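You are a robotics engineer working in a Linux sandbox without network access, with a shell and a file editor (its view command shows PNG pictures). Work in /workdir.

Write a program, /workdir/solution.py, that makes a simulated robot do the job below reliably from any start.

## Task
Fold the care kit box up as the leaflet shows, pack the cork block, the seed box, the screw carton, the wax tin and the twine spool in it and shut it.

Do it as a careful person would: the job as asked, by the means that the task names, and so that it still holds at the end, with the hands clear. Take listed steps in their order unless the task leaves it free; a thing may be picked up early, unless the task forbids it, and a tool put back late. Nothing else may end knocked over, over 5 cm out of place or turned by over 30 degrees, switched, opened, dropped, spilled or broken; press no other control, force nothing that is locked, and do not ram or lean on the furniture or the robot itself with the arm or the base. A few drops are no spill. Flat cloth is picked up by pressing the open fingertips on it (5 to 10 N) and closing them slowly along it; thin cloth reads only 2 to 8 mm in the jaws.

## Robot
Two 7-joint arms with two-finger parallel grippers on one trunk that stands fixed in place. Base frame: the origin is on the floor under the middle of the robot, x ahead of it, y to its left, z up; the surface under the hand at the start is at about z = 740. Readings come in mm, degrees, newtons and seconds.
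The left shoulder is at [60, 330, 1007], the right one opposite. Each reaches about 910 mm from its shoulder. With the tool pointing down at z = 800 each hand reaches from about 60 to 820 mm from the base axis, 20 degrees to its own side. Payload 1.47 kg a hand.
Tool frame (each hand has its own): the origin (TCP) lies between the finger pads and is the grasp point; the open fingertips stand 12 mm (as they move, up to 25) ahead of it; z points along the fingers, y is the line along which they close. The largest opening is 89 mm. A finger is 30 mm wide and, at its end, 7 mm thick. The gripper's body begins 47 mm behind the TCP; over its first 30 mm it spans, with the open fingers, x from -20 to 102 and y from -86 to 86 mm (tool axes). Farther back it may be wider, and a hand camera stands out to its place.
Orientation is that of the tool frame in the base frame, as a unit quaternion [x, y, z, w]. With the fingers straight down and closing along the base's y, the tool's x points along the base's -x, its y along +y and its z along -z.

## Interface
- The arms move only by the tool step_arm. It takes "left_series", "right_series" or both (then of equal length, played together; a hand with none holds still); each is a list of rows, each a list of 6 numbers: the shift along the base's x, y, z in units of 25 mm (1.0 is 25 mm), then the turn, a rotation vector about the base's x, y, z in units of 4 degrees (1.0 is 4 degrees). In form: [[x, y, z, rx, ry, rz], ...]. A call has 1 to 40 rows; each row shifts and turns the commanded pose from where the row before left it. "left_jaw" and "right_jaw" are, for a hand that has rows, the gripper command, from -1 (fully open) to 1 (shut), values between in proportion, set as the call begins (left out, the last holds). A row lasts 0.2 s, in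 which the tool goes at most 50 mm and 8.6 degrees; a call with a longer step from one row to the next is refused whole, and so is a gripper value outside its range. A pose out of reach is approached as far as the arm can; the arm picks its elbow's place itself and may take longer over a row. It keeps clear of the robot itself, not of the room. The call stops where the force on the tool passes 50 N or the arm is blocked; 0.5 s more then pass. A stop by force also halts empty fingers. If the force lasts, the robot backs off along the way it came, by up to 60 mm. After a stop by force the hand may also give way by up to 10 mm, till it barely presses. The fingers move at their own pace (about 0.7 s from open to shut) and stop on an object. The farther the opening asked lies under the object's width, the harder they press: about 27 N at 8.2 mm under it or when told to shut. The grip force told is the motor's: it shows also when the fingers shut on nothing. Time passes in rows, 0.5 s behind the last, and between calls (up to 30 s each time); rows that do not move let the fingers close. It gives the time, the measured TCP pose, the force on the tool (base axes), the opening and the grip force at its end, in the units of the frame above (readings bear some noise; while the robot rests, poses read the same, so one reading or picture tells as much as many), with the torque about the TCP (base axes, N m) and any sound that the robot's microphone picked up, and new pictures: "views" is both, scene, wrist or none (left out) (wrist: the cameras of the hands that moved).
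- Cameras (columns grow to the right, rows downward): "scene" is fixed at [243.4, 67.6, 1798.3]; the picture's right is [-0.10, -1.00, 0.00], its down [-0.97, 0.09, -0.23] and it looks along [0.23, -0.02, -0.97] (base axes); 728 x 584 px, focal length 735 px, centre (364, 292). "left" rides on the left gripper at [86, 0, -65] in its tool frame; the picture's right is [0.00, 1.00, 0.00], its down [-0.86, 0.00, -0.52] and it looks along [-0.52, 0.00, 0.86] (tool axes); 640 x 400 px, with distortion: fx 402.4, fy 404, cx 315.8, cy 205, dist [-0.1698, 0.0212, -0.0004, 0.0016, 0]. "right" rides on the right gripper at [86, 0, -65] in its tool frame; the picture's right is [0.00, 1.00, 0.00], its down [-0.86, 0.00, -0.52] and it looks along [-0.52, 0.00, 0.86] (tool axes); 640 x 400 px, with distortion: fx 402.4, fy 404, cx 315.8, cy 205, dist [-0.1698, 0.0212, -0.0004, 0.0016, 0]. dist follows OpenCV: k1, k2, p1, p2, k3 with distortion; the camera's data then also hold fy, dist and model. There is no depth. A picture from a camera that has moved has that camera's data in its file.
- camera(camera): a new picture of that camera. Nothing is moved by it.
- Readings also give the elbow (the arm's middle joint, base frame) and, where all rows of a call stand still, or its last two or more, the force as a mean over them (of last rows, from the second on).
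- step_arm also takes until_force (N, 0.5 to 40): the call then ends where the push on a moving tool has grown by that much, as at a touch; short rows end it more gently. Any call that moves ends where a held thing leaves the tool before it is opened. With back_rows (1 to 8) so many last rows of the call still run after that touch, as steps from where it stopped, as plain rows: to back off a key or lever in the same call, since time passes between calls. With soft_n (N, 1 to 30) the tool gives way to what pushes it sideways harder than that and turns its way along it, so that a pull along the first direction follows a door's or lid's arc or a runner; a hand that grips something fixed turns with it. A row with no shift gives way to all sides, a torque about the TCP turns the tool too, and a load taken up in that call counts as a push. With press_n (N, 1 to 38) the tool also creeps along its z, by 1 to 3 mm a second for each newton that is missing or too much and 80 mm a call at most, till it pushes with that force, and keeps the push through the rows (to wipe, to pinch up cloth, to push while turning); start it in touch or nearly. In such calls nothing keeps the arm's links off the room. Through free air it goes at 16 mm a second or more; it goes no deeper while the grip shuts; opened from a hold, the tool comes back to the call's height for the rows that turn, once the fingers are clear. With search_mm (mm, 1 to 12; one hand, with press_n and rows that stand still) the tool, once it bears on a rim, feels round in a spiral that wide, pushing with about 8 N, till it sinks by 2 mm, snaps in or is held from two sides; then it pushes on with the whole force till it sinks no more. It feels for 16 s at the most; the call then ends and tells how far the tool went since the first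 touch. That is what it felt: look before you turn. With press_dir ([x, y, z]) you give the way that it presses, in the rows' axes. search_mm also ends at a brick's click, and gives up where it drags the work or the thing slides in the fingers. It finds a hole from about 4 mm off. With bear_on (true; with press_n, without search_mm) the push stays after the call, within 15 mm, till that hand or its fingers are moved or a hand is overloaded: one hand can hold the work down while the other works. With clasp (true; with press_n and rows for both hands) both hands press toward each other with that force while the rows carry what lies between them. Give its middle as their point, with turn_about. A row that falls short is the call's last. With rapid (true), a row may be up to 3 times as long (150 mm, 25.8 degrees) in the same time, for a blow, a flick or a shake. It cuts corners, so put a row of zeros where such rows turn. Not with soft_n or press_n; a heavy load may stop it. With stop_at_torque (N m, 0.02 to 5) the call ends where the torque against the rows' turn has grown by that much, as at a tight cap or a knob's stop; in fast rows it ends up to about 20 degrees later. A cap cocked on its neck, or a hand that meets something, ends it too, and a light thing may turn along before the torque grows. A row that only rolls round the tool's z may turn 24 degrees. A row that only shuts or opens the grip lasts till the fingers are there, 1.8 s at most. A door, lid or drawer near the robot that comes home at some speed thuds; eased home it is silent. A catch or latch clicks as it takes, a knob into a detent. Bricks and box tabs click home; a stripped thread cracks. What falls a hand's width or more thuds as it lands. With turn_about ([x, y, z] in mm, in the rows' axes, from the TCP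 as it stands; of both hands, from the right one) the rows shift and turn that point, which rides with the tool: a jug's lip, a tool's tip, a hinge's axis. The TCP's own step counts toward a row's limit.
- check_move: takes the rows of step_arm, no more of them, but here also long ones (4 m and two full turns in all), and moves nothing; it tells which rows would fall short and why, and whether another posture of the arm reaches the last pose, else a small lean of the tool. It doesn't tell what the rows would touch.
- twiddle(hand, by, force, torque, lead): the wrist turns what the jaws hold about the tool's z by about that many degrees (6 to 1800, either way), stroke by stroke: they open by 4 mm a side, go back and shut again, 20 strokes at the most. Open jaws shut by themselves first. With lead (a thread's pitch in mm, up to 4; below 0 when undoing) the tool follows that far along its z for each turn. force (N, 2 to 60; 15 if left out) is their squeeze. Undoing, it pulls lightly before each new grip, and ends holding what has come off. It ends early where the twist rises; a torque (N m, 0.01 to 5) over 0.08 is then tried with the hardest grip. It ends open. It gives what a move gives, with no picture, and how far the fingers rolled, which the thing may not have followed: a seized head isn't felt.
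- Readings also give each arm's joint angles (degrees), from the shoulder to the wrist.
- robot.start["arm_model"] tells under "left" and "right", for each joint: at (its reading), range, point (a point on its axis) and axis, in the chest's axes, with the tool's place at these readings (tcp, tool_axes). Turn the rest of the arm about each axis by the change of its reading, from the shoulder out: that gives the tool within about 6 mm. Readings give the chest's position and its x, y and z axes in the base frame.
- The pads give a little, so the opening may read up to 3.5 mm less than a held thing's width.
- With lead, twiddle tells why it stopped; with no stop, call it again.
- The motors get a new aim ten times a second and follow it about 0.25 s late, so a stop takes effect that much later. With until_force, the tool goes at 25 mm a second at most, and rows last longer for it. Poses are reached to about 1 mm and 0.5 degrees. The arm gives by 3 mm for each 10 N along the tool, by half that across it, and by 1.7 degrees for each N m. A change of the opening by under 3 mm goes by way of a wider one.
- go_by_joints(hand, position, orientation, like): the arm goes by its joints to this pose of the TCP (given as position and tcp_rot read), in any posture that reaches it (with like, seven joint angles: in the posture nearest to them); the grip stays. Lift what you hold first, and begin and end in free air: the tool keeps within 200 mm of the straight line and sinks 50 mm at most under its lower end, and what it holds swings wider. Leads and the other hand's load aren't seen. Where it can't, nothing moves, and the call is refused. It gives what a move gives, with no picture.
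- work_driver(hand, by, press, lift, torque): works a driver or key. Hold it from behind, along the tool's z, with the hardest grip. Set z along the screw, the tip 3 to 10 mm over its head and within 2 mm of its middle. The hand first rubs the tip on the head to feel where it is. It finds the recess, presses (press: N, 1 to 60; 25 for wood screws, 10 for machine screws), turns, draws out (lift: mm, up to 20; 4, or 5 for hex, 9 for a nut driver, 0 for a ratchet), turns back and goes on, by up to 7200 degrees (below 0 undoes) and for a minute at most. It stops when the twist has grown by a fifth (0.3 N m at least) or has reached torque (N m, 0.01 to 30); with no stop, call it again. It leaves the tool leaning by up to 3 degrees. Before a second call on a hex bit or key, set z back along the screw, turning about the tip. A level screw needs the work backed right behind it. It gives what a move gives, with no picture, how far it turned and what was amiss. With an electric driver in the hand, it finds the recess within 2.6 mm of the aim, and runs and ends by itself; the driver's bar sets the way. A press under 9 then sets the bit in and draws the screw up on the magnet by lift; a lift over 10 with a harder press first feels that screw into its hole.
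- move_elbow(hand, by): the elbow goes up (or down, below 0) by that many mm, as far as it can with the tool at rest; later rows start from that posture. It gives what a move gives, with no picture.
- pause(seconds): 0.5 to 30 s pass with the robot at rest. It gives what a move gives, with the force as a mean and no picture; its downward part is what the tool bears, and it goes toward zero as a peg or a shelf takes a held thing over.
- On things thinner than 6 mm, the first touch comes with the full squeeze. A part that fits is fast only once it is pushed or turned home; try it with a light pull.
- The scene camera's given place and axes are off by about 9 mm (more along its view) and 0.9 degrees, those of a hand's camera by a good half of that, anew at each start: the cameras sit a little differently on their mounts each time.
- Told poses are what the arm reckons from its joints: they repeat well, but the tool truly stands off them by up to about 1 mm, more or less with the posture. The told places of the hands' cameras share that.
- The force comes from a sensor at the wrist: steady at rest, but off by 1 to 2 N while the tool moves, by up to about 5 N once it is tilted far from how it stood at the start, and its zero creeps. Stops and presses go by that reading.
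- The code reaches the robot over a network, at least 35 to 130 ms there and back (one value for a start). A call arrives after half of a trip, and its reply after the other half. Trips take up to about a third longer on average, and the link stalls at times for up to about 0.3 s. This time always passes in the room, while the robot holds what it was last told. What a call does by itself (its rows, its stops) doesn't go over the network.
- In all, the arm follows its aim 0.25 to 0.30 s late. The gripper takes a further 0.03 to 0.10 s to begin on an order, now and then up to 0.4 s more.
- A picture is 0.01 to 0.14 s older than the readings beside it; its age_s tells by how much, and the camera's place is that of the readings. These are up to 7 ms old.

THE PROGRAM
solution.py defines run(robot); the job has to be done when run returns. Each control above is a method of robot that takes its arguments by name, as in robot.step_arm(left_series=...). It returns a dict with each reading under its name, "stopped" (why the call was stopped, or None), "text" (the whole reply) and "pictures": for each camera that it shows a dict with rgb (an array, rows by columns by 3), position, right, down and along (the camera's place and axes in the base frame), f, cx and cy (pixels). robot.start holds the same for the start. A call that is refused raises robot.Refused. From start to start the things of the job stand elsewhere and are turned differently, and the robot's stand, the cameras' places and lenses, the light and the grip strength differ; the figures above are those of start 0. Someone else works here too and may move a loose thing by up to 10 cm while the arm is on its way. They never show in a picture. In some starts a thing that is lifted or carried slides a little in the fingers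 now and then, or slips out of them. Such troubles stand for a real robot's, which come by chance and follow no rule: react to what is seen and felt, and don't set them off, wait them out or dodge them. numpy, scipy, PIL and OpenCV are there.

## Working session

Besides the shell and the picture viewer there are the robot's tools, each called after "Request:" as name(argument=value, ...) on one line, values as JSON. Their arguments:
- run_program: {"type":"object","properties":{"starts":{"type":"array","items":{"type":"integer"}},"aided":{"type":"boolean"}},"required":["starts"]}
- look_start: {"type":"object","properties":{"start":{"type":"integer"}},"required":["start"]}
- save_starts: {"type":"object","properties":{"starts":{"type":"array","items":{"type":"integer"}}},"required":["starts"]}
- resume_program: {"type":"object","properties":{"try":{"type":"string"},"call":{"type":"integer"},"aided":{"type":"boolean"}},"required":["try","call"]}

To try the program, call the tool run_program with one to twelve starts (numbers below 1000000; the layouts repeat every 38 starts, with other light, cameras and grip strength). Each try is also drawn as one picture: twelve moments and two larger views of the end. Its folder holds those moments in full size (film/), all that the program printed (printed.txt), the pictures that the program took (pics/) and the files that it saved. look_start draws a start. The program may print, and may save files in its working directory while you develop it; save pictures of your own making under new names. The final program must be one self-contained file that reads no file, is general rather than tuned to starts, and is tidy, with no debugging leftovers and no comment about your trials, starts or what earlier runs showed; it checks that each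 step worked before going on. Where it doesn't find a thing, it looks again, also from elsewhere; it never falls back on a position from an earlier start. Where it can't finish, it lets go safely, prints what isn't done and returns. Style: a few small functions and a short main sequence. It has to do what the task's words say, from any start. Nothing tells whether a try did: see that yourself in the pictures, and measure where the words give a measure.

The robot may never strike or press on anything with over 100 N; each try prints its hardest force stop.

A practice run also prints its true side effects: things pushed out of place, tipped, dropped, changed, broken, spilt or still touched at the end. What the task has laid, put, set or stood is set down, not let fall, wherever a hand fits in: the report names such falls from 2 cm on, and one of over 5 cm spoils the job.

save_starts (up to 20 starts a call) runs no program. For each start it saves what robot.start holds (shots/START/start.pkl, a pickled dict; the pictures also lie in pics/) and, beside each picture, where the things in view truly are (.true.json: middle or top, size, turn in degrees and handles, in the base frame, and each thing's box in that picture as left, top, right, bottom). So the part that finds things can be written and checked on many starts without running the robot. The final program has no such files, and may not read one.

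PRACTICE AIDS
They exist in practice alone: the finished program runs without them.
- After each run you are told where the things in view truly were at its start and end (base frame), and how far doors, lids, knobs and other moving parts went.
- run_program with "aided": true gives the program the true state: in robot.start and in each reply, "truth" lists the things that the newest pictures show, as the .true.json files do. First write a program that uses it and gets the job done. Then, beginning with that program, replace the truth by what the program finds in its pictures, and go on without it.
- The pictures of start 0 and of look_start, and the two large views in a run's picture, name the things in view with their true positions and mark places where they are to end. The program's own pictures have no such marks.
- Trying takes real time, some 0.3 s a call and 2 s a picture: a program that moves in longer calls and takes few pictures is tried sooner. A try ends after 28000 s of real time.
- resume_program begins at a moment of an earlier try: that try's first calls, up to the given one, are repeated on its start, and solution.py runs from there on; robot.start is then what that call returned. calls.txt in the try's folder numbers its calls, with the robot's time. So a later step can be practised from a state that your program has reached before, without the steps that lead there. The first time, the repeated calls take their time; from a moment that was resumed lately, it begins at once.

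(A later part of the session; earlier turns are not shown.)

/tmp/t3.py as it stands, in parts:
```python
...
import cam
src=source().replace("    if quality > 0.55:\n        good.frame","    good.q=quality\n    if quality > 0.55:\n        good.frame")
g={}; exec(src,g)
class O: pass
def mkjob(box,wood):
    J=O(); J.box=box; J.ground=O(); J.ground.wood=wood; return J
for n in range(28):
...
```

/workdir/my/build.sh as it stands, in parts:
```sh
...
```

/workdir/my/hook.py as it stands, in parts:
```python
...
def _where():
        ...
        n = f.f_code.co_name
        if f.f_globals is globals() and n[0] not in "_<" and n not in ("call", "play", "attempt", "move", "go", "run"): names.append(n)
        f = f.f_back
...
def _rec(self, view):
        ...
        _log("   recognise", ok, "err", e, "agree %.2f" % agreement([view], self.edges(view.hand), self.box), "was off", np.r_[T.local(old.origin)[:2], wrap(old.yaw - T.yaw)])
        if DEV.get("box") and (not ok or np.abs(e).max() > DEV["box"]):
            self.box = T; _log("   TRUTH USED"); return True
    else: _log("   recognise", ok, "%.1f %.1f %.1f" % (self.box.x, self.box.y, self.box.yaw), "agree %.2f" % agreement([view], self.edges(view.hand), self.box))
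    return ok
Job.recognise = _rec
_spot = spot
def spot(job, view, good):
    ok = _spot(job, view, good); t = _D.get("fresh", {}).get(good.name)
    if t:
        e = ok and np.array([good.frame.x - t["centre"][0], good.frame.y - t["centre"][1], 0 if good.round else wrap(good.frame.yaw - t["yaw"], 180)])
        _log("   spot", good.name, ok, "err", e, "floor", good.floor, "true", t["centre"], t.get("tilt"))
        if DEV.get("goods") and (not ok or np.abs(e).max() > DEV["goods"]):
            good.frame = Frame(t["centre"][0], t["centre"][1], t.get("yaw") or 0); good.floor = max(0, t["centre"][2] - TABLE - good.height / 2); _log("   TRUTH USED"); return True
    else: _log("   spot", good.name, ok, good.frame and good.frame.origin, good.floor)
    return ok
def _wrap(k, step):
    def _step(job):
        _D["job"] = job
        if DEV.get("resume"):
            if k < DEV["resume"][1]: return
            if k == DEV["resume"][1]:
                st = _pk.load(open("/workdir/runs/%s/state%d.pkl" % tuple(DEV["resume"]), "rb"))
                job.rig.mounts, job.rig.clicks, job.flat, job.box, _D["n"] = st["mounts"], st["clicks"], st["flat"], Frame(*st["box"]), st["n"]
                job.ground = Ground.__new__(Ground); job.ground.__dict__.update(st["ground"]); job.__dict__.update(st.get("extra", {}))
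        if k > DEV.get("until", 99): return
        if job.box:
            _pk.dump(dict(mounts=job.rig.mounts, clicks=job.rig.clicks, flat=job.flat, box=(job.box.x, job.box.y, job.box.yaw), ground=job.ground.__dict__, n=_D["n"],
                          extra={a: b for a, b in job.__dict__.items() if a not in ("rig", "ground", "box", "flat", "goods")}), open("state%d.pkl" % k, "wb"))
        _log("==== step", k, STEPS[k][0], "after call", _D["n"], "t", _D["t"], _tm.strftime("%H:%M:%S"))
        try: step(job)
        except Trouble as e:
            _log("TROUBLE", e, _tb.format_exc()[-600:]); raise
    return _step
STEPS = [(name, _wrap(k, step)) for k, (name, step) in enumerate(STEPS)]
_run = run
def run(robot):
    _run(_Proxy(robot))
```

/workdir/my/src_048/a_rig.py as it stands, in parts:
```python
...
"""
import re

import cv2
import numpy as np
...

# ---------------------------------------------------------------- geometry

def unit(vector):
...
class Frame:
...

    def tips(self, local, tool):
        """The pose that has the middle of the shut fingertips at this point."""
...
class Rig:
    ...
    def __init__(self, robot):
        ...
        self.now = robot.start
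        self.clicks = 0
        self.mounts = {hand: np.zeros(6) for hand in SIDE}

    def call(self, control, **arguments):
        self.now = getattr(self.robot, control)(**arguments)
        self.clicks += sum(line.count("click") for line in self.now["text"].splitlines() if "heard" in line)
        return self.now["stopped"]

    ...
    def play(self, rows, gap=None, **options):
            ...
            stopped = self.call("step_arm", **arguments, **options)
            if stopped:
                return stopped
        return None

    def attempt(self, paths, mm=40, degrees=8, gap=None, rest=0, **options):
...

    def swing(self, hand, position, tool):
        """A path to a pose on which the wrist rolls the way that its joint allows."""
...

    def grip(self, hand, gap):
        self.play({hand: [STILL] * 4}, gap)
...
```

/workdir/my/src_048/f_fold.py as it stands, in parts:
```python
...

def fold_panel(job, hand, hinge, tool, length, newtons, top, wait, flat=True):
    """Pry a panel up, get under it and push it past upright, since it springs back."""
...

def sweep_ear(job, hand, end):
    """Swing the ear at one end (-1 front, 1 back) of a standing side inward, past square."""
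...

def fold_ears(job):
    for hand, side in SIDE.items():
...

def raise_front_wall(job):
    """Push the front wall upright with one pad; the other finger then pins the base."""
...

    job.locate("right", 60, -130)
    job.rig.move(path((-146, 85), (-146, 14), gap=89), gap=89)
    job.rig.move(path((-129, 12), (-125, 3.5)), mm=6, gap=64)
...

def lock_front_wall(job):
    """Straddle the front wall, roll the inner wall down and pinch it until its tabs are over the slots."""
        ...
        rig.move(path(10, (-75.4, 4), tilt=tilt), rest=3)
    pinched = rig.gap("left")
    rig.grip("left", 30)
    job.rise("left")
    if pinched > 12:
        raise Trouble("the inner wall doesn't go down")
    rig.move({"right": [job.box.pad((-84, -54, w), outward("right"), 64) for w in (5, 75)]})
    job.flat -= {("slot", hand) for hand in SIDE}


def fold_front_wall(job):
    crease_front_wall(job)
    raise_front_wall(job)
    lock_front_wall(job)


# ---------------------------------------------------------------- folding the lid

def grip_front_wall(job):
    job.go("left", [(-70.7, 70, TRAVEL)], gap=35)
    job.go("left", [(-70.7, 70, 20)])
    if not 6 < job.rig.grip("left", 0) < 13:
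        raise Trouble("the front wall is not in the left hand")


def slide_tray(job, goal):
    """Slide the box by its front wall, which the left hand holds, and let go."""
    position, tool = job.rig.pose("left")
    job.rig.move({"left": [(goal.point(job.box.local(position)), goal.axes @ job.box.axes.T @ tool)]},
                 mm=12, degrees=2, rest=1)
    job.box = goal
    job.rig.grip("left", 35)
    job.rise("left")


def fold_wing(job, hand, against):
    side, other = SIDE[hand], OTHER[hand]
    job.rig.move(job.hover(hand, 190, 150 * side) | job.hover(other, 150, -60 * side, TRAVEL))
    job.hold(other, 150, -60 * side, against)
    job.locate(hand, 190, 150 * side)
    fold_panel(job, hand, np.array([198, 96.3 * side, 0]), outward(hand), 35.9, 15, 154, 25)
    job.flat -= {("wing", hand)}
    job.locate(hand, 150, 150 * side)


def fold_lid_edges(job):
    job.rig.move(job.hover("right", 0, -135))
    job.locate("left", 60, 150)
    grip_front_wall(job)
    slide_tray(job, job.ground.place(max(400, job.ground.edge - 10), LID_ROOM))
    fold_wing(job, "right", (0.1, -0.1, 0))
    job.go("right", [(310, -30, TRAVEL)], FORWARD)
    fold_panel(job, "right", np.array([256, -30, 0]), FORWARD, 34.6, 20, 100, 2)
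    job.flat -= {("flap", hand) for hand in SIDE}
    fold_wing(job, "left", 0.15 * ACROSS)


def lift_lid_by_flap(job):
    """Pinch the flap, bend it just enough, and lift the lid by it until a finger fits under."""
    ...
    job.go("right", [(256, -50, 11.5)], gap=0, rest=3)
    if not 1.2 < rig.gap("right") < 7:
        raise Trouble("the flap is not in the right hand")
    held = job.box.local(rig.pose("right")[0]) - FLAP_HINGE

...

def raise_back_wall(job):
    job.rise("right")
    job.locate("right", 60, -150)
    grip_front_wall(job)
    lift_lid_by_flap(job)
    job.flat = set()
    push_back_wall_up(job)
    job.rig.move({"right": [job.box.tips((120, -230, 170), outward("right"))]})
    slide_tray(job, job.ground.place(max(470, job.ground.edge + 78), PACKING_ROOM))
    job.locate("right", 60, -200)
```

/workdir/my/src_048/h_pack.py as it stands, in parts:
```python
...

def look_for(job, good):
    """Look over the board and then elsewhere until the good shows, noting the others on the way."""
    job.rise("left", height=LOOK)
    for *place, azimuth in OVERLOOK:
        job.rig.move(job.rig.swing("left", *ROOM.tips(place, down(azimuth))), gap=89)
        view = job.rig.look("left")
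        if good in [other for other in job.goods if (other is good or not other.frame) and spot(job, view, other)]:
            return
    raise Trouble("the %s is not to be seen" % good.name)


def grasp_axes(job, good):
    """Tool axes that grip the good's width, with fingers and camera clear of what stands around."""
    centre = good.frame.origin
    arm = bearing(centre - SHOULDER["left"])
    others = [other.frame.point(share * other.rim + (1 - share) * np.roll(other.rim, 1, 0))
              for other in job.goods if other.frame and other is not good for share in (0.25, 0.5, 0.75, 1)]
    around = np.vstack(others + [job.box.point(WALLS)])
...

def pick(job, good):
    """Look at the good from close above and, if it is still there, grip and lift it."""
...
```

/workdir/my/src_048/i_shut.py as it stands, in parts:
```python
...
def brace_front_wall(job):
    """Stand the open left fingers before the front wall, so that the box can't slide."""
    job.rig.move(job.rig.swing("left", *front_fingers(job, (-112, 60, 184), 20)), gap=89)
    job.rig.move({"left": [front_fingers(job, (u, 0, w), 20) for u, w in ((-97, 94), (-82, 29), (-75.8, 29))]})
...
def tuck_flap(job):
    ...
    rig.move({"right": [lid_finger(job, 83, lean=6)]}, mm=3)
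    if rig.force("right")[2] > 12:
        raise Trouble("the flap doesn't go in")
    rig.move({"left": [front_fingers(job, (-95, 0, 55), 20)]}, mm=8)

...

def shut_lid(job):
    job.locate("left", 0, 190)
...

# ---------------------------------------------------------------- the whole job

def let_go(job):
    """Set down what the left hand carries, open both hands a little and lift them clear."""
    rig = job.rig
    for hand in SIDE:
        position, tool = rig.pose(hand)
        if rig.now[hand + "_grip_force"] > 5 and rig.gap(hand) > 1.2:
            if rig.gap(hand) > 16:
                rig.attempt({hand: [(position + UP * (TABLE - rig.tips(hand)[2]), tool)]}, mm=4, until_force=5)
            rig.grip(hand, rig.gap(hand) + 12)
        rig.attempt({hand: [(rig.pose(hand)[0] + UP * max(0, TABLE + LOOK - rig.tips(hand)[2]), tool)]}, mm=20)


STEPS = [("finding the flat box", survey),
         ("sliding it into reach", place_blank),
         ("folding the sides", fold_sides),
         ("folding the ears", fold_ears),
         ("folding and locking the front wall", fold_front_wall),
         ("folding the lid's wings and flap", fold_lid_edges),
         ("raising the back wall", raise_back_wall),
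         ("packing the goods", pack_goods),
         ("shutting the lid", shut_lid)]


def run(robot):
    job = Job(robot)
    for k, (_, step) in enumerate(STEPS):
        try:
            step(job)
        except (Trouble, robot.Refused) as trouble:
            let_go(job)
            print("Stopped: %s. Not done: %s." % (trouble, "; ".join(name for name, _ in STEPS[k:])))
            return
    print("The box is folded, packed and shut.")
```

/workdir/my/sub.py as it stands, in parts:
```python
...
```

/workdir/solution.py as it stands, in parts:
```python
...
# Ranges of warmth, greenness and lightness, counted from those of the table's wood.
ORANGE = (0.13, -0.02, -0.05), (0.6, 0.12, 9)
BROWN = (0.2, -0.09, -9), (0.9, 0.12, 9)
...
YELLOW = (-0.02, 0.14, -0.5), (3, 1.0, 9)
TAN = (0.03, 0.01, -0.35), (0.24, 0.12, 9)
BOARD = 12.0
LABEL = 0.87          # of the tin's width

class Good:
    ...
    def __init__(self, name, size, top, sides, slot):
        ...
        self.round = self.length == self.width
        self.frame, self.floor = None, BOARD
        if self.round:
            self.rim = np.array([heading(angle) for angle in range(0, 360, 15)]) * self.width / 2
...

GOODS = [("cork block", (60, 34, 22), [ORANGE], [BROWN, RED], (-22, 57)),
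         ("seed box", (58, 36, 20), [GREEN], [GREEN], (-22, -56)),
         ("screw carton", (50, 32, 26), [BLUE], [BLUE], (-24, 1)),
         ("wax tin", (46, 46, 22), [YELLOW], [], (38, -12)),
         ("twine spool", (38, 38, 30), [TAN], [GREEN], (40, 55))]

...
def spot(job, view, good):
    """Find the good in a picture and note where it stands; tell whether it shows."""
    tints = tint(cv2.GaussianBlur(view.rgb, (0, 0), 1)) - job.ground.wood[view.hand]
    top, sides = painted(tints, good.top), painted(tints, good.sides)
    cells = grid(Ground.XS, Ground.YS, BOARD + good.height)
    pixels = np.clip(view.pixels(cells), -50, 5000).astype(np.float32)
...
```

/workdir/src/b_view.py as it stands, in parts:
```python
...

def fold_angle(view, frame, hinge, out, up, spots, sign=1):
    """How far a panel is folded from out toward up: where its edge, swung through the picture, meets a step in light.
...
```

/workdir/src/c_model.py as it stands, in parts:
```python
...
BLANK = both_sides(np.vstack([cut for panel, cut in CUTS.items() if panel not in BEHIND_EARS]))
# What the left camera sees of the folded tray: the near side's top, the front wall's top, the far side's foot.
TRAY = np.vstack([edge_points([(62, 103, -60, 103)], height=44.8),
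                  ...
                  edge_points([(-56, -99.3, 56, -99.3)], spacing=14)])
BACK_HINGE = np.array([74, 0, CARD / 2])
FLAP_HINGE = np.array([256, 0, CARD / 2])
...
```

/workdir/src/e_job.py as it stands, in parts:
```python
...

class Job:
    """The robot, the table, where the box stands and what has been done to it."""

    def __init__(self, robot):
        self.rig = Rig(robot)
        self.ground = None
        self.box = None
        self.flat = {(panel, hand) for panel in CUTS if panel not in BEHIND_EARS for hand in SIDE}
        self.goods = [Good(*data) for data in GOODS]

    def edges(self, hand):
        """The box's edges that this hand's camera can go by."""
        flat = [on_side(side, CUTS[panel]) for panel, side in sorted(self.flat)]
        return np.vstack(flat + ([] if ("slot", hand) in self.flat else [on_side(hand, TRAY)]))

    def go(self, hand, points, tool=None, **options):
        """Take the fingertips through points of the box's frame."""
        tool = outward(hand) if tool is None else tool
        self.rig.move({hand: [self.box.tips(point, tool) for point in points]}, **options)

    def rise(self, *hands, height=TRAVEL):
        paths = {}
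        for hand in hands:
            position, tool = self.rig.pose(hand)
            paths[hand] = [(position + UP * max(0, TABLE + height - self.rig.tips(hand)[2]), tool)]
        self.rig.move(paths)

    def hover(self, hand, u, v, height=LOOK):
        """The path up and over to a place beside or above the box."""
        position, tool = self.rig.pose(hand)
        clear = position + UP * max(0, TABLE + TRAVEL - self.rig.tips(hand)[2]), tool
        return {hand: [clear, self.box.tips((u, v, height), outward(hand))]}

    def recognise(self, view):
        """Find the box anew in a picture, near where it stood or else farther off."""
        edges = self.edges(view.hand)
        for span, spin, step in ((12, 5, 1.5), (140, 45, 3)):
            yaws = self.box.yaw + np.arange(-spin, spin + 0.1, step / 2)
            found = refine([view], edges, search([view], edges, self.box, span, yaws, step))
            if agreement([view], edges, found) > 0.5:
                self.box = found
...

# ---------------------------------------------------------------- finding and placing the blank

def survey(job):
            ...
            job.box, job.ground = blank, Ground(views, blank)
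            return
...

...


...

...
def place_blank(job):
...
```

View /workdir/my/a.png

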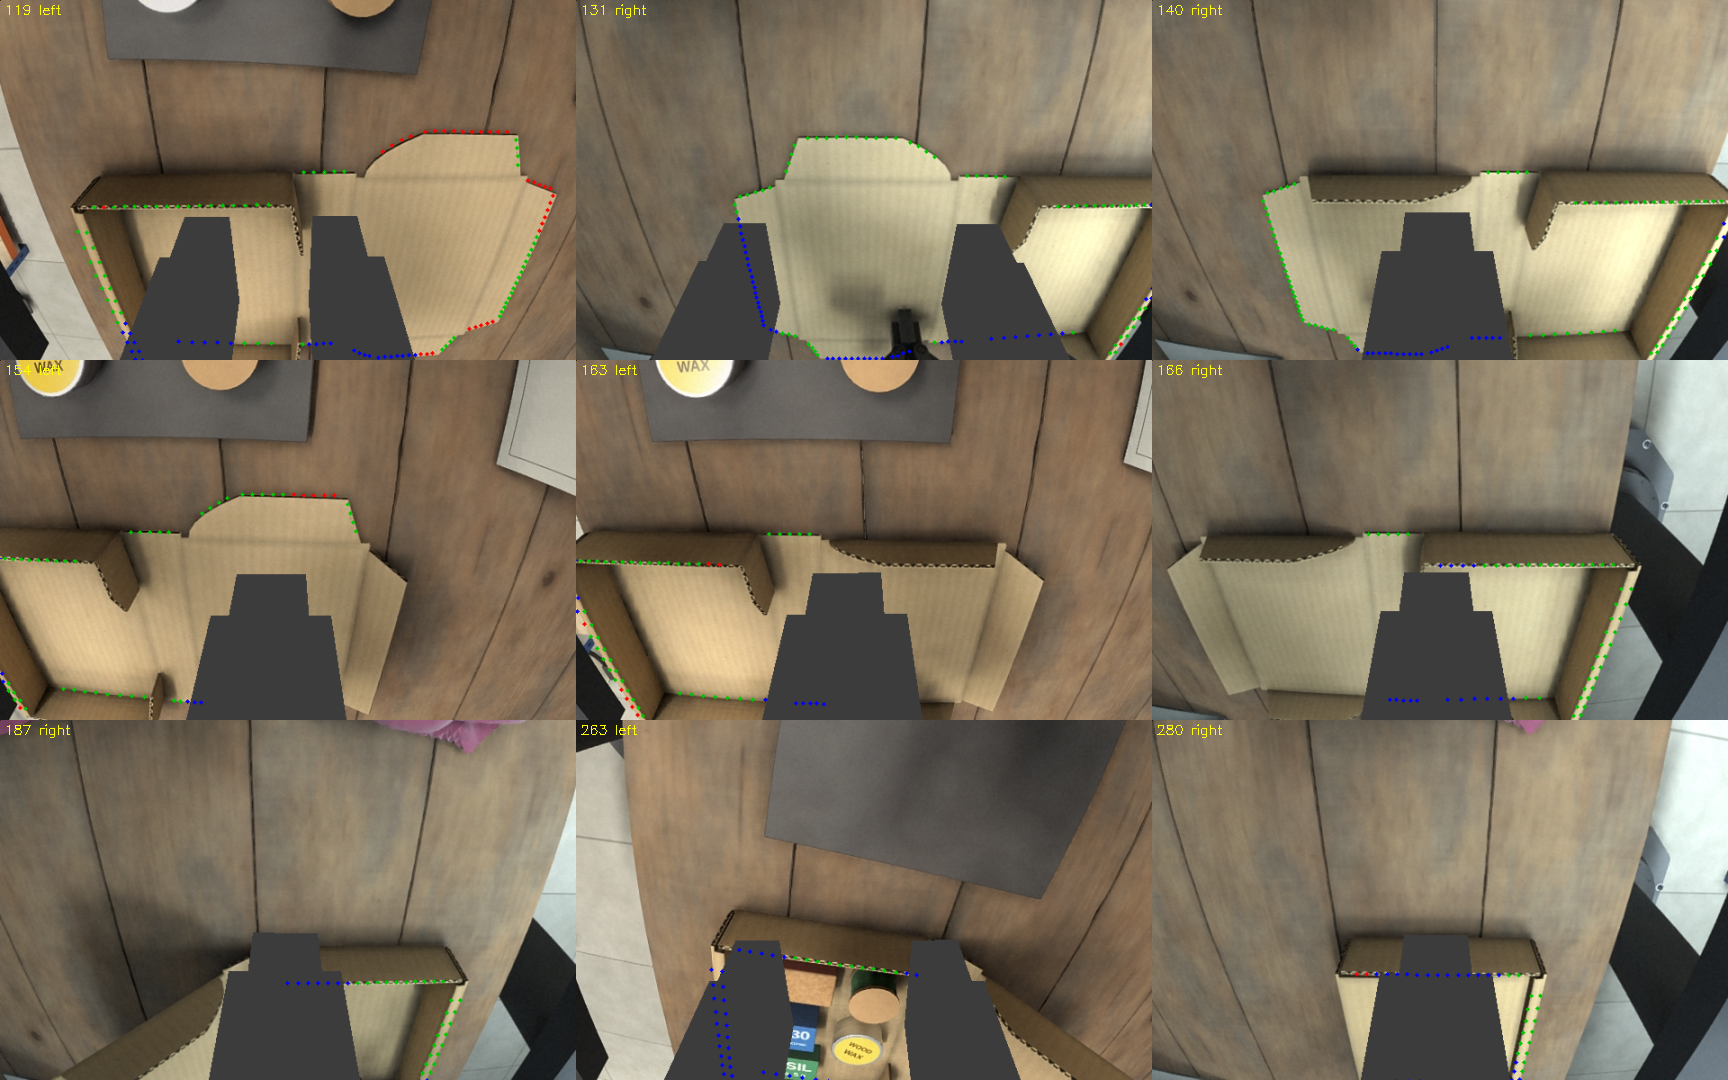

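```bash
cd /workdir; cat > /tmp/e.py <<'E'
import sys; sys.path.insert(0,'/workdir/my')
from sub import *
# ---- rig
sub('a_rig','import re\n','import re\nfrom functools import partial\n')
sub('a_rig','''        self.clicks = 0
''','')
sub('a_rig','''        self.clicks += sum(line.count("click") for line in self.now["text"].splitlines() if "heard" in line)
''','')
between('a_rig','    def swing(','    def grip(','''    def lifted(self, hand, height):
        """The hand's pose, raised until its fingertips are at least this high."""
        position, tool = self.pose(hand)
        return position + UP * max(0, TABLE + height - self.tips(hand)[2]), tool

    def swing(self, hand, position, tool, clear=0):
        """A path up to a clear height and over to a pose, the wrist rolling the way that its joint allows."""
        start, now = self.lifted(hand, clear)
        change = roll(hand, position, tool) - roll(hand, start, now)
        shares = (0, 1 / 3, 2 / 3) if abs(change) > 120 else (0,)
        return {hand: [(start + (position - start) * share, turn(UP, change * share) @ now) for share in shares]
                + [(position, tool)]}

''')
sub('a_rig','''# ---------------------------------------------------------------- geometry
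''','''def require(condition, complaint):
    if not condition:
        raise Trouble(complaint)


# ---------------------------------------------------------------- geometry
''')
sub('a_rig','''        if stopped:
            raise Trouble(stopped)

    def lifted''','''        require(not stopped, stopped)

    def lifted''')
sub('a_rig','''        if stopped:
            raise Trouble(stopped)
''','''        require(not stopped, stopped)
''')
sub('a_rig','''    def tips(self, local, tool):''','''    def is_near(self, other, mm, degrees):
        return np.linalg.norm(self.origin - other.origin) < mm and abs(wrap(self.yaw - other.yaw)) < degrees

    def tips(self, local, tool):''')
# ---- view
sub('b_view','''def fold_angle(''','''def shows(view, edges, frame):
    """Whether the picture shows most of these edges, as far as they are in sight."""
    offset, in_sight = trace(view, edges, frame, 4)
    return np.sum(np.abs(np.nan_to_num(offset, nan=9)) < 3) > 0.5 * max(in_sight.sum(), 4)


def fold_angle(''')
# ---- model
between('c_model','# What the left camera sees','BACK_HINGE','''# What the left camera sees of the folded tray: the front wall's top, the near side's top, the far side's foot.
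WALL_TOP = edge_points([(-75.4, 90, -75.4, -90), (-68.1, -90, -68.1, 90)], height=46, spacing=14)
TRAY = np.vstack([WALL_TOP, edge_points([(62, 103, -60, 103)], height=44.8),
                  edge_points([(-56, -99.3, 56, -99.3)], spacing=14)])
''')
# ---- job
between('e_job','class Job:','# ---------------------------------------------------------------- finding and placing','''class Job:
    """The robot, the table, where the box stands and what has been done to it."""

    def __init__(self, robot):
        self.rig = Rig(robot)
        self.ground = None
        self.box = self.station = ROOM
        self.placing = None
        self.flat = {(panel, hand) for panel in CUTS if panel not in BEHIND_EARS for hand in SIDE}
        self.goods = {data[0]: Good(*data) for data in GOODS}

    def edges(self, hand):
        """The box's edges that this hand's camera can go by."""
        flat = [on_side(side, CUTS[panel]) for panel, side in sorted(self.flat)]
        return np.vstack(flat + ([] if ("slot", hand) in self.flat else [on_side(hand, TRAY)]))

    def lift(self, *panels, hands=tuple(SIDE)):
        """Note that these panels no longer lie flat."""
        self.flat -= {(panel, hand) for panel in panels for hand in hands}

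    def lies_flat(self, view, panel):
        return shows(view, on_side(view.hand, CUTS[panel]), self.box)

    def is_moved(self):
        return not self.box.is_near(self.station, 25, 8)

    def go(self, hand, points, tool=None, **options):
        """Take the fingertips through points of the box's frame."""
        tool = outward(hand) if tool is None else tool
        self.rig.move({hand: [self.box.tips(point, tool) for point in points]}, **options)

    def rise(self, *hands, height=TRAVEL):
        self.rig.move({hand: [self.rig.lifted(hand, height)] for hand in hands})

    def hover(self, hand, u, v, height=LOOK):
        """The path up and over to a place beside or above the box."""
        return self.rig.swing(hand, *self.box.tips((u, v, height), outward(hand)), clear=TRAVEL)

    def recognise(self, view):
        """Find the box anew in a picture, near where it stood or else farther off."""
        edges = self.edges(view.hand)
        for span, spin, step, enough in ((12, 5, 1.5, 0.5), (140, 45, 3, 0.65)):
            yaws = self.box.yaw + np.arange(-spin, spin + 0.1, step / 2)
            found = refine([view], edges, search([view], edges, self.box, span, yaws, step))
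            if agreement([view], edges, found) > enough:
                self.box = found
                return True
        return False

    def locate(self, hand, u, v):
        """Look at the box from above this place, and from higher up if it doesn't show."""
        for height in (LOOK, LOOK + 60, LOOK + 120):
            self.rig.move(self.hover(hand, u, v, height), gap=0)
            view = self.rig.look(hand)
            if self.recognise(view):
                return view
        raise Trouble("the box is not to be seen")

    def confirm(self, hand, u, v):
        view = self.locate(hand, u, v)
        require(not self.is_moved(), "the box has been moved")
        return view

    def bear_on(self, hand, newtons, against=(0, 0, 0), rows=9):
        """Press down and keep pressing; the slant toward the shoulder makes up for the arm's give."""
        inward = unit((SHOULDER[hand] - self.rig.tips(hand)) * [1, 1, 0])
        self.rig.press(hand, newtons, 0.38 * inward + self.box.axes @ against - UP, [STILL] * rows, bear_on=True)
        require(self.rig.force(hand)[2] > newtons / 2 and abs(self.rig.tips(hand)[2] - TABLE) < 10,
                "the %s hand doesn't hold the box down" % hand)

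    def pin(self, hand, look, spot, against):
        """Look with one hand, and pin the box down with the other, braced against the push that is to come."""
        other = OTHER[hand]
        self.rig.move(self.hover(hand, *look) | self.hover(other, *spot, TRAVEL), gap=0)
        self.confirm(hand, *look)
        self.go(other, [(*spot, TRAVEL), (*spot, 8.5)], mm=20)
        self.bear_on(other, 35, against)
        return self.confirm(hand, *look)


''')
sub('e_job','''def is_near(frame, goal, mm, degrees):
    return np.linalg.norm(frame.origin - goal.origin) < mm and abs(wrap(frame.yaw - goal.yaw)) < degrees


''','')
sub('e_job','job.box, job.ground = blank, Ground(views, blank)','job.box, job.station, job.ground = blank, blank, Ground(views, blank)')
sub('e_job','is_near(job.box, goal, 16, 4)','job.box.is_near(goal, 16, 4)')
sub('e_job','''    if not is_near(job.box, goal, 30, 10):
        raise Trouble("the flat box doesn't slide into reach")
''','''    require(job.box.is_near(goal, 30, 10), "the flat box doesn't slide into reach")
''')
sub('e_job','''    job.rig.move({hand: [poses(job.box, TRAVEL)[hand], poses(job.box, 6)[hand]] for hand in pair}, gap=0)
''','''    job.rig.move({hand: [job.rig.lifted(hand, TRAVEL), poses(job.box, TRAVEL)[hand], poses(job.box, 6)[hand]]
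                  for hand in pair}, gap=0)
''')
# ---- fold
between('f_fold','def fold_panel(','def sweep_ear(','''def panel_angle(job, view, hinge, out, length):
    return fold_angle(view, job.box, hinge + CARD / 2 * UP, out, UP, [(along, length) for along in range(-32, 33, 4)])


def fold_panel(job, view, hinge, tool, length, top, wait):
    """Pry a panel up, get under it and push it past upright, since it springs back."""
    hand, out = view.hand, tool[:, 0]

    def at(away, up):
        return hinge + (away + HALF_FINGER) * out + up * UP

    def under(angle, radius, up):
        cos, sin = np.cos(np.radians(angle)), np.sin(np.radians(angle))
        return at(radius * cos + CARD / 2 * sin, radius * sin + CARD / 2 * (1 - cos) + up)

    if panel_angle(job, view, hinge, out, length) < 25:
        pry_up(job, hand, hinge + length * out, out, tool, length, 15)
        job.rig.play({hand: arc_rows(-job.box.axes @ out, length, 48, 75, 5)})
        job.go(hand, [at(0.8 * length, length + 4), at(length + 4, length - 8), at(length + 4, 4)], tool, mm=20)
    else:
        job.go(hand, [at(length + 4, TRAVEL), at(length + 4, 4)], tool)
    over = list(zip(np.linspace(90, top, 5), np.linspace(0.7 * length, length - 8, 5)))
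    job.go(hand, [under(angle, length, -14) for angle in (25, 40, 60)]
           + [under(angle, radius, -1) for angle, radius in over], tool, mm=9, rest=wait)
    job.go(hand, [under(angle, radius, 2) for angle, radius in over[-2::-1]]
           + [under(60, length, -8), at(0.6 * length, TRAVEL)], tool, mm=20)


def fold_side(job, hand):
    side = SIDE[hand]
    hinge, look = 101.5 * side * ACROSS, (0, 135 * side)
    view = job.pin(hand, look, (0, -45 * side), 0.15 * side * ACROSS)
    job.lift("side", "front ear", "back ear", hands=[hand])
    fold_panel(job, view, hinge, outward(hand), 43.5, 150, 25)
    require(panel_angle(job, job.locate(hand, *look), hinge, side * ACROSS, 43.5) > 75, "the side doesn't stay up")


''')
between('f_fold','def fold_ears(','def raise_front_wall(','''def fold_ears(job, hand):
    side = SIDE[hand]
    job.pin(hand, (0, 135 * side), (0, -45 * side), np.zeros(3))
    for end in (-1, 1):
        sweep_ear(job, hand, end)
    view = job.locate(hand, 0, 135 * side)
    require(all(job.lies_flat(view, panel) for panel in BEHIND_EARS), "the ears don't stay in")
    job.flat |= {(panel, hand) for panel in BEHIND_EARS}


def crease_front_wall(job):
    """Pry the inner wall up and crease it at the wall's top, which leaves a corner to push on."""
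    job.pin("right", (0, -135), (48, 72), -0.15 * ALONG)
    job.lift("front wall", "inner wall")
    job.go("right", [(-184, -25, TRAVEL + 30)], FORWARD)
    pry_up(job, "right", np.array([-164.8, -25, 0]), -ALONG, FORWARD, 90, 10, angle=30)
    job.go("right", [(-155, -25, 44), (-130, -25, 44), (-112, -25, 40), (-91, -25, 33)], FORWARD, mm=6, rest=4)
    job.go("right", [(-115, -25, 45), (-140, -25, 75), (-140, -40, 90)], FORWARD, mm=20)
    require(not job.lies_flat(job.locate("right", 0, -135), "inner wall"), "the inner wall doesn't come up")


''')
sub('f_fold','''    job.locate("right", 60, -130)
    job.rig.move(path((-146, 85)''','''    job.pin("right", (60, -130), (48, 72), -0.15 * ALONG)
    job.rig.move(path((-146, 85)''')
sub('f_fold','def lock_front_wall(job):','def roll_inner_wall(job):')
between('f_fold','    pinched = rig.gap("left")','# ---------------------------------------------------------------- folding the lid','''    rig.grip("left", 30)
    job.rise("left")


def lock_front_wall(job):
    raise_front_wall(job)
    roll_inner_wall(job)
    job.rig.move({"right": [job.box.pad((-84, -54, w), outward("right"), 64) for w in (5, 75)]})
    job.rig.move(job.hover("left", 0, 190) | job.hover("right", 20, -130))
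    require(shows(job.locate("right", 20, -130), on_side("right", WALL_TOP), job.box), "the tabs don't lock")
    job.lift("slot")


''')
between('f_fold','def grip_front_wall(','def lift_lid_by_flap(','''def grip_front_wall(job):
    job.rig.move(job.hover("left", -70.7, 70, TRAVEL), gap=35)
    job.go("left", [(-70.7, 70, 20)], mm=20)
    require(6 < job.rig.grip("left", 0) < 13, "the front wall is not in the left hand")


def release_front_wall(job):
    job.rig.grip("left", 35)
    job.rig.move(job.hover("left", -20, 190))


def slide_tray(job, goal):
    """Slide the box by its front wall."""
    job.rig.move(job.hover("right", 20, -200))
    grip_front_wall(job)
    position, tool = job.rig.pose("left")
    job.rig.move({"left": [(goal.point(job.box.local(position)), goal.axes @ job.box.axes.T @ tool)],
                  "right": [goal.tips((20, -200, LOOK), outward("right"))]}, mm=12, degrees=2, rest=1)
    job.box = goal
    release_front_wall(job)
    job.locate("right", 20, -130)
    require(job.box.is_near(goal, 16, 5), "the box doesn't slide along")


def place_for_lid(job):
    slide_tray(job, job.ground.place(max(400, job.ground.edge - 10), LID_ROOM))


def place_for_packing(job):
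    slide_tray(job, job.ground.place(max(470, job.ground.edge + 78), PACKING_ROOM))


def fold_wing(job, hand):
    side = SIDE[hand]
    hinge, look = np.array([198, 96.3 * side, 0]), (150, 135 * side)
    view = job.pin(hand, look, (180, -48 * side), 0.15 * side * ACROSS)
    job.lift("wing", hands=[hand])
    fold_panel(job, view, hinge, outward(hand), 35.9, 154, 25)
    require(panel_angle(job, job.locate(hand, *look), hinge, side * ACROSS, 35.9) > 78, "the wing doesn't stay up")


def fold_flap(job):
    def look_from_behind():
        job.go("right", [(290, -45, LOOK)], FORWARD)
        return job.rig.look("right")

    hinge = np.array([256, -45, 0])
    job.pin("right", (150, -135), (180, 48), 0.15 * ALONG)
    job.lift("flap")
    fold_panel(job, look_from_behind(), hinge, FORWARD, 34.6, 100, 2)
    job.locate("right", 150, -135)
    require(panel_angle(job, look_from_behind(), hinge, ALONG, 34.6) > 25, "the flap doesn't stay up")


''')
sub('f_fold','''    if not 1.2 < rig.gap("right") < 7:
        raise Trouble("the flap is not in the right hand")
''','''    require(1.2 < rig.gap("right") < 7, "the flap is not in the right hand")
''')
between('f_fold','def raise_back_wall(',None,'''def raise_back_wall(job):
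    job.rig.move(job.hover("left", 0, 135) | job.hover("right", 60, -135))
    job.confirm("right", 60, -135)
    grip_front_wall(job)
    job.lift("back wall")
    lift_lid_by_flap(job)
    push_back_wall_up(job)
    job.go("right", [(120, -230, 170)])
    release_front_wall(job)
    require(not job.lies_flat(job.locate("right", 20, -130), "back wall"), "the back wall doesn't stay up")
''')
# ---- goods
sub('g_goods','ORANGE = (0.13, -0.02, -0.05), (0.6, 0.12, 9)','ORANGE = (0.11, -0.02, -0.3), (0.6, 0.12, 9)')
sub('g_goods','TAN = (0.03, 0.01, -0.35), (0.24, 0.12, 9)\n','TAN = (0.03, 0.01, -0.35), (0.24, 0.12, 9)\nCREAM = (-0.06, 0.02, 0.25), (0.24, 0.12, 9)\n')
sub('g_goods','[TAN], [GREEN]','[TAN, CREAM], [GREEN]')
sub('g_goods','        self.frame, self.floor = None, BOARD\n','        self.frame, self.floor, self.quality = None, BOARD, 0.0\n')
sub('g_goods','''    """Find the good in a picture and note where it stands; tell whether it shows."""''','''    """Find the good in a picture; note where it stands if it shows better than it has so far."""''')
sub('g_goods','cells = grid(Ground.XS, Ground.YS, BOARD + good.height)','cells = grid(np.arange(job.ground.edge - 30, 860, 4), np.arange(-440, 560, 4), BOARD + good.height)')
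sub('g_goods','''    if quality > 0.55:
        good.frame, good.floor = frame, floor
    return quality > 0.55
''','''    if quality > max(good.quality, 0.5):
        good.quality, good.frame, good.floor = quality, frame, floor
''')
sub('g_goods','''

GOODS = [''','''
    def forget(self):
        self.frame, self.quality = None, 0.0


GOODS = [''')
between('h_pack','def look_for(','def grasp_axes(','''def look_for(job, good):
    """Look over the board and then elsewhere until the good shows clearly, noting the others on the way."""
    for *place, azimuth in OVERLOOK:
        if good.quality > 0.7:
            break
        job.rig.move(job.rig.swing("left", *ROOM.tips(place, down(azimuth)), clear=LOOK), gap=89)
        view = job.rig.look("left")
        for other in job.goods.values():
            if other.quality <= 0.7:
                spot(job, view, other)
    require(good.frame, "the %s is not to be seen" % good.name)


''')
sub('h_pack','for other in job.goods if other.frame and other is not good for share in (0.25, 0.5, 0.75, 1)]','for other in job.goods.values() if other.frame and other is not good for share in (0.25, 0.5, 0.75, 1)]')
between('h_pack','def pick(',None,'''def aim(job, good):
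    """Look at the good from close above, following it if it has been moved; give the tool axes to grip it with."""
    for _ in range(4):
        if not good.frame:
            look_for(job, good)
        expected, aimed = good.frame, grasp_axes(job, good)
        job.rig.move(job.rig.swing("left", *above(good, aimed, LOOK), clear=LOOK), gap=89)
        job.rig.move({"left": [above(good, aimed, 100)]})
        good.forget()
        spot(job, job.rig.look("left"), good)
        if good.frame and good.frame.is_near(expected, 25, 180):
            tool = grasp_axes(job, good)
            if tool[:, 0] @ aimed[:, 0] > 0.8:
                return tool
    raise Trouble("the %s doesn't show from close by" % good.name)


def pick(job, good):
    rig, tool = job.rig, aim(job, good)
    rig.move({"left": [above(good, tool, CARRY)]}, gap=good.width + 18)
    rig.attempt({"left": [above(good, tool, good.floor + 2)]}, mm=5, until_force=6)
    require(rig.tips("left")[2] < TABLE + good.floor + good.height - 8, "the fingers don't get round the " + good.name)
    rig.grip("left", 0)
    require(holds(job, good), "the %s is not in the hand" % good.name)
    carry(job, good, {"left": [above(good, tool, CARRY)]}, mm=15)


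def carry(job, good, path, mm=25):
    require(not job.rig.attempt(path, mm=mm) and holds(job, good), "the %s has left the hand" % good.name)


def put(job, good):
    """Carry the good low over the box's wall and set it down in its place."""
    rig, (u, v) = job.rig, good.slot
    beside = job.box.tips((-20, 190, CARRY), BACKWARD)
    carry(job, good, {"left": [(beside[0], rig.pose("left")[1])]})
    carry(job, good, rig.swing("left", *beside))
    carry(job, good, {"left": [job.box.tips((u, v, CARRY), BACKWARD)]})
    rig.attempt({"left": [job.box.tips((u, v, 1), BACKWARD)]}, mm=4, until_force=5)
    require(holds(job, good) and rig.tips("left")[2] < TABLE + 20, "the %s doesn't go down in the box" % good.name)
    rig.grip("left", good.width + 7)
    good.frame, good.floor, good.quality = Frame(*job.box.point((u, v, 0))[:2], job.box.yaw), CARD, 1.0
    job.go("left", [(u, v, TRAVEL), (-20, 190, LOOK)], BACKWARD)


def pack(job, name):
    good = job.goods[name]
    job.rig.move({"left": [(job.box.tips((-20, 190, LOOK), BACKWARD)[0], job.rig.pose("left")[1])]})
    job.confirm("right", 20, -130)
    job.rig.move(job.hover("right", 20, -280))
    try:
        pick(job, good)
        put(job, good)
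    except Trouble:
        good.forget()
        raise
''')
# ---- shut
sub('i_shut','''    if rig.force("right")[2] > 12:
        raise Trouble("the flap doesn't go in")
''','''    require(rig.force("right")[2] < 12, "the flap doesn't go in")
''')
sub('i_shut','''job.rig.move(job.rig.swing("left", *front_fingers(job, (-112, 60, 184), 20)), gap=89)''','''job.rig.move(job.rig.swing("left", *front_fingers(job, (-112, 60, 184), 20), clear=LOOK), gap=89)''')
between('i_shut','def shut_lid(','# ---------------------------------------------------------------- the whole job','''def is_shut(job):
    """Whether the lid lies level, and the front wall's top is bare since the flap is inside."""
    job.rig.move(job.rig.swing("left", *front_fingers(job, (-60, 220, 184), 0)) | job.hover("right", 0, -125))
    view = job.rig.look("right")
    angle = fold_angle(view, job.box, on_lid(90, 0), UP, -ALONG, [(96.3, away) for away in range(90, 135, 4)], sign=-1)
    return angle > 84 and shows(view, on_side("right", WALL_TOP), job.box)


def shut_lid(job):
    job.rig.move(job.hover("right", 20, -280))
    job.confirm("left", 10, 120)
    brace_front_wall(job)
    swing_lid_over(job)
    tuck_flap(job)
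    press_lid_home(job)
    require(is_shut(job), "the lid doesn't stay shut")


''')
between('i_shut','def let_go(',None,'''def let_go(job):
    """Set down what a hand carries, open the fingers a little and lift both hands clear."""
    rig = job.rig
    for hand in SIDE:
        position, tool = rig.pose(hand)
        if rig.now[hand + "_grip_force"] > 5 and rig.gap(hand) > 1.2:
            if rig.gap(hand) > 16:
                rig.attempt({hand: [(position + UP * (TABLE - rig.tips(hand)[2]), tool)]}, mm=4, until_force=5)
            rig.grip(hand, rig.gap(hand) + 12)
        for _ in range(3):
            if not rig.attempt({hand: [rig.lifted(hand, LOOK)]}, mm=20):
                break


def insist(job, placing, step, tries=4):
    """Do a step with the box in the place that it needs; where it fails, let go and try again."""
    for tries_left in reversed(range(tries)):
        try:
            if placing is not job.placing or job.is_moved():
                placing(job)
                job.placing, job.station = placing, job.box
            return step(job)
        except (Trouble, job.rig.robot.Refused):
            let_go(job)
            if not tries_left:
                raise


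STEPS = [("finding the flat box", None, survey),
         ("folding the right side", place_blank, partial(fold_side, hand="right")),
         ("folding the left side", place_blank, partial(fold_side, hand="left")),
         ("folding the left ears", place_blank, partial(fold_ears, hand="left")),
         ("folding the right ears", place_blank, partial(fold_ears, hand="right")),
         ("creasing the front wall", place_blank, crease_front_wall),
         ("locking the front wall", place_blank, lock_front_wall),
         ("folding the right wing", place_for_lid, partial(fold_wing, hand="right")),
         ("folding the flap", place_for_lid, fold_flap),
         ("folding the left wing", place_for_lid, partial(fold_wing, hand="left")),
         ("raising the back wall", place_for_lid, raise_back_wall),
         *[("packing the " + name, place_for_packing, partial(pack, name=name)) for name, *_ in GOODS],
         ("shutting the lid", place_for_packing, shut_lid)]


def run(robot):
    job = Job(robot)
    for k, (_, placing, step) in enumerate(STEPS):
        try:
            insist(job, placing, step)
        except (Trouble, robot.Refused) as trouble:
            print("Stopped: %s. Not done: %s." % (trouble, "; ".join(name for name, *_ in STEPS[k:])))
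            return
    print("The box is folded, packed and shut.")
''')
E
python3 /tmp/e.py
python3 - <<'E'
s=open('/workdir/my/hook.py').read()
i=s.index('_spot = spot'); 
s=s[:i]+'''_spot = spot
def spot(job, view, good):
    q = good.quality; _spot(job, view, good); ok = good.quality > q; t = _D.get("fresh", {}).get(good.name)
    if t:
        e = ok and np.array([good.frame.x - t["centre"][0], good.frame.y - t["centre"][1], 0 if good.round else wrap(good.frame.yaw - t["yaw"], 180)])
        _log("   spot", good.name, ok, "q%.2f" % good.quality, "err", e, "floor", good.floor, "true", t["centre"], t.get("tilt"))
    else: _log("   spot", good.name, ok, "q%.2f" % good.quality, good.frame and good.frame.origin, good.floor)
_fold_angle = fold_angle
def fold_angle(*a, **k):
    r = _fold_angle(*a, **k); _log("   angle", r); return r
_shows = shows
def shows(view, edges, frame):
    r = _shows(view, edges, frame); o, s = trace(view, edges, frame, 4); _log("   shows", r, "%d/%d" % (np.sum(np.abs(np.nan_to_num(o, nan=9)) < 3), s.sum())); return r
_let_go = let_go
def let_go(job):
    _log("TROUBLE", repr(_sys.exc_info()[1])[:300], "<".join(f.name for f in _tb.extract_tb(_sys.exc_info()[2])[::-1] if f.name not in ("require", "insist")))
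    _let_go(job)
_insist = insist
def insist(job, placing, step):
    _D["job"] = job; k = [s[2] for s in STEPS].index(step)
    if DEV.get("resume"):
        if k < DEV["resume"][1]: return
        if k == DEV["resume"][1]:
            st = _pk.load(open("/workdir/runs/%s/state%d.pkl" % tuple(DEV["resume"]), "rb"))
            job.rig.mounts, job.flat, job.box, job.station, _D["n"] = st["mounts"], st["flat"], Frame(*st["box"]), Frame(*st["station"]), st["n"]
            job.placing = globals().get(st["placing"])
            job.ground = Ground.__new__(Ground); job.ground.__dict__.update(st["ground"])
            for name, (f, floor, q) in st["goods"].items():
                G = job.goods[name]; G.frame, G.floor, G.quality = f and Frame(*f), floor, q
    if k > DEV.get("until", 99): return
    if job.ground:
        xyz = lambda f: f and (f.x, f.y, f.yaw)
        _pk.dump(dict(mounts=job.rig.mounts, flat=job.flat, box=xyz(job.box), station=xyz(job.station), placing=job.placing and job.placing.__name__, ground=job.ground.__dict__, n=_D["n"],
                      goods={n: (xyz(G.frame), G.floor, G.quality) for n, G in job.goods.items()}), open("state%d.pkl" % k, "wb"))
    _log("==== step", k, STEPS[k][0], "after call", _D["n"], "t", _D["t"], _tm.strftime("%H:%M:%S"))
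    _insist(job, placing, step, DEV.get("tries", 4))
_run = run
def run(robot):
    _run(_Proxy(robot))
'''
s=s.replace('''        if DEV.get("box") and (not ok or np.abs(e).max() > DEV["box"]):
            self.box = T; _log("   TRUTH USED"); return True
''','''        if DEV.get("box") and (not ok or np.abs(e).max() > DEV["box"]):
            self.box = T; _log("   TRUTH USED"); return True
''')
s=s.replace('n not in ("call", "play", "attempt", "move", "go", "run")','n not in ("call", "play", "attempt", "move", "go", "run", "insist")')
open('/workdir/my/hook.py','w').write(s)
E
my/build.sh "dict()"
sed -i 's/^src=source().*/src=source()/; s/ok=g\[.spot.\](J,v,G)/g["spot"](J,v,G); ok=bool(G.frame); G.q=G.quality/; s/J.ground.wood=wood;/J.ground.wood=wood; J.ground.edge=330;/' /tmp/t3.py; python3 /tmp/t3.py 2>&1 | grep -v Warn | sed 's/seed q[01].[0-9]* e[0-9]* //g; s/scre q[01].[0-9]* e[0-9]* //g'
```

```text
1365 solution.py
 0 cork q0.91 e7 wax  q0.98 e6 twin q0.86 e6 | cork q0.82 e11 |
 1 cork q0.90 e1 wax  q0.99 e2 twin q0.82 e3 | cork q0.86 e6 wax  q0.99 e2 |
 2 cork q0.89 e7 wax  q0.97 e6 twin q0.80 e5 | cork q0.66 e13 wax  q1.04 e9 twin q0.81 e11 |
 3 cork q0.65 e7 wax  q1.03 e4 twin q0.89 e2 | cork q0.74 e6 wax  q1.06 e13 |
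 4 cork q0.87 e8 wax  q0.95 e9 twin q0.84 e9 | |
 5 cork q0.88 e3 wax  q1.01 e3 twin q0.84 e3 | [twin false q0.52 e199] |
 6 cork q0.90 e1 wax  q1.04 e3 twin q0.87 e4 | cork q0.85 e13 wax  q0.98 e12 |
 7 [cork false q0.53 e257] wax  q0.91 e1 | cork q0.88 e14 wax  q0.96 e14 twin q0.67 e11 |
 8 cork q0.84 e9 wax  q0.89 e12 twin q0.74 e11 | cork q0.79 e5 wax  q0.94 e5 twin q0.53 e10 |
 9 cork q0.82 e7 wax  q0.83 e2 twin q0.76 e6 | cork q0.74 e3 twin q0.76 e3 |
10 cork q0.88 e10 wax  q0.90 e7 twin q0.79 e6 | |
11 cork q0.76 e6 wax  q0.97 e5 twin q0.89 e6 | cork q0.00 e-1 |
12 cork q0.91 e3 wax  q1.04 e5 twin q0.82 e4 | cork q0.80 e4 wax  q1.02 e1 twin q0.80 e2 |
13 cork q0.89 e15 wax  q0.91 e13 twin q0.80 e13 | cork q0.82 e12 wax  q1.04 e12 twin q0.73 e11 |
14 cork q0.94 e4 wax  q0.00 e-1 twin q0.86 e7 | cork q0.64 e5 wax  q1.01 e3 |
15 cork q0.81 e3 wax  q0.97 e5 twin q0.79 e5 | wax  q1.02 e7 twin q0.73 e9 |
16 cork q0.93 e5 wax  q1.03 e6 twin q0.83 e4 | cork q0.88 e7 wax  q0.00 e-1 |
17 cork q0.89 e9 wax  q1.01 e6 twin q0.94 e7 | cork q0.71 e6 |
18 cork q0.92 e9 wax  q1.00 e10 twin q0.69 e6 | cork q0.85 e2 wax  q0.96 e4 twin q0.80 e2 |
19 cork q0.88 e5 wax  q1.03 e5 twin q0.79 e4 | cork q0.80 e9 twin q0.76 e11 |
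20 cork q0.91 e3 wax  q1.03 e3 twin q0.86 e1 | wax  q0.99 e9 |
21 cork q0.89 e3 wax  q0.93 e4 twin q0.79 e7 | cork q0.87 e11 wax  q1.01 e7 twin q0.80 e8 |
22 cork q0.85 e7 wax  q1.01 e9 twin q0.85 e10 | cork q0.68 e10 wax  q0.98 e10 twin q0.70 e6 |
23 cork q0.89 e4 wax  q1.01 e5 twin q0.79 e4 | cork q0.84 e11 wax  q1.03 e8 twin q0.76 e8 |
24 cork q0.89 e5 wax  q1.04 e3 twin q0.78 e2 | wax  q1.01 e5 twin q0.80 e5 |
25 | twin q0.75 e4 |
26 cork q0.88 e8 wax  q1.01 e4 twin q0.86 e4 | cork q0.88 e10 wax  q0.00 e-1 [twin false q0.55 e375] |
27 cork q0.89 e2 wax  q1.04 e5 twin q0.75 e6 | cork q0.80 e7 wax  q1.02 e8 twin q0.70 e6 |
```

```bash
cd /workdir; cat > /tmp/e.py <<'E'
import sys; sys.path.insert(0,'/workdir/my')
from sub import *
sub('g_goods','max(good.quality, 0.5)','max(good.quality, 0.57)')
sub('f_fold','''job.hover("right", 20, -130))
    require(shows(job.locate("right", 20, -130)''','''job.hover("right", 60, -130))
    require(shows(job.locate("right", 60, -130)''')
E
python3 /tmp/e.py; my/build.sh "dict(tries=2)"
```

```text
1365 solution.py
```

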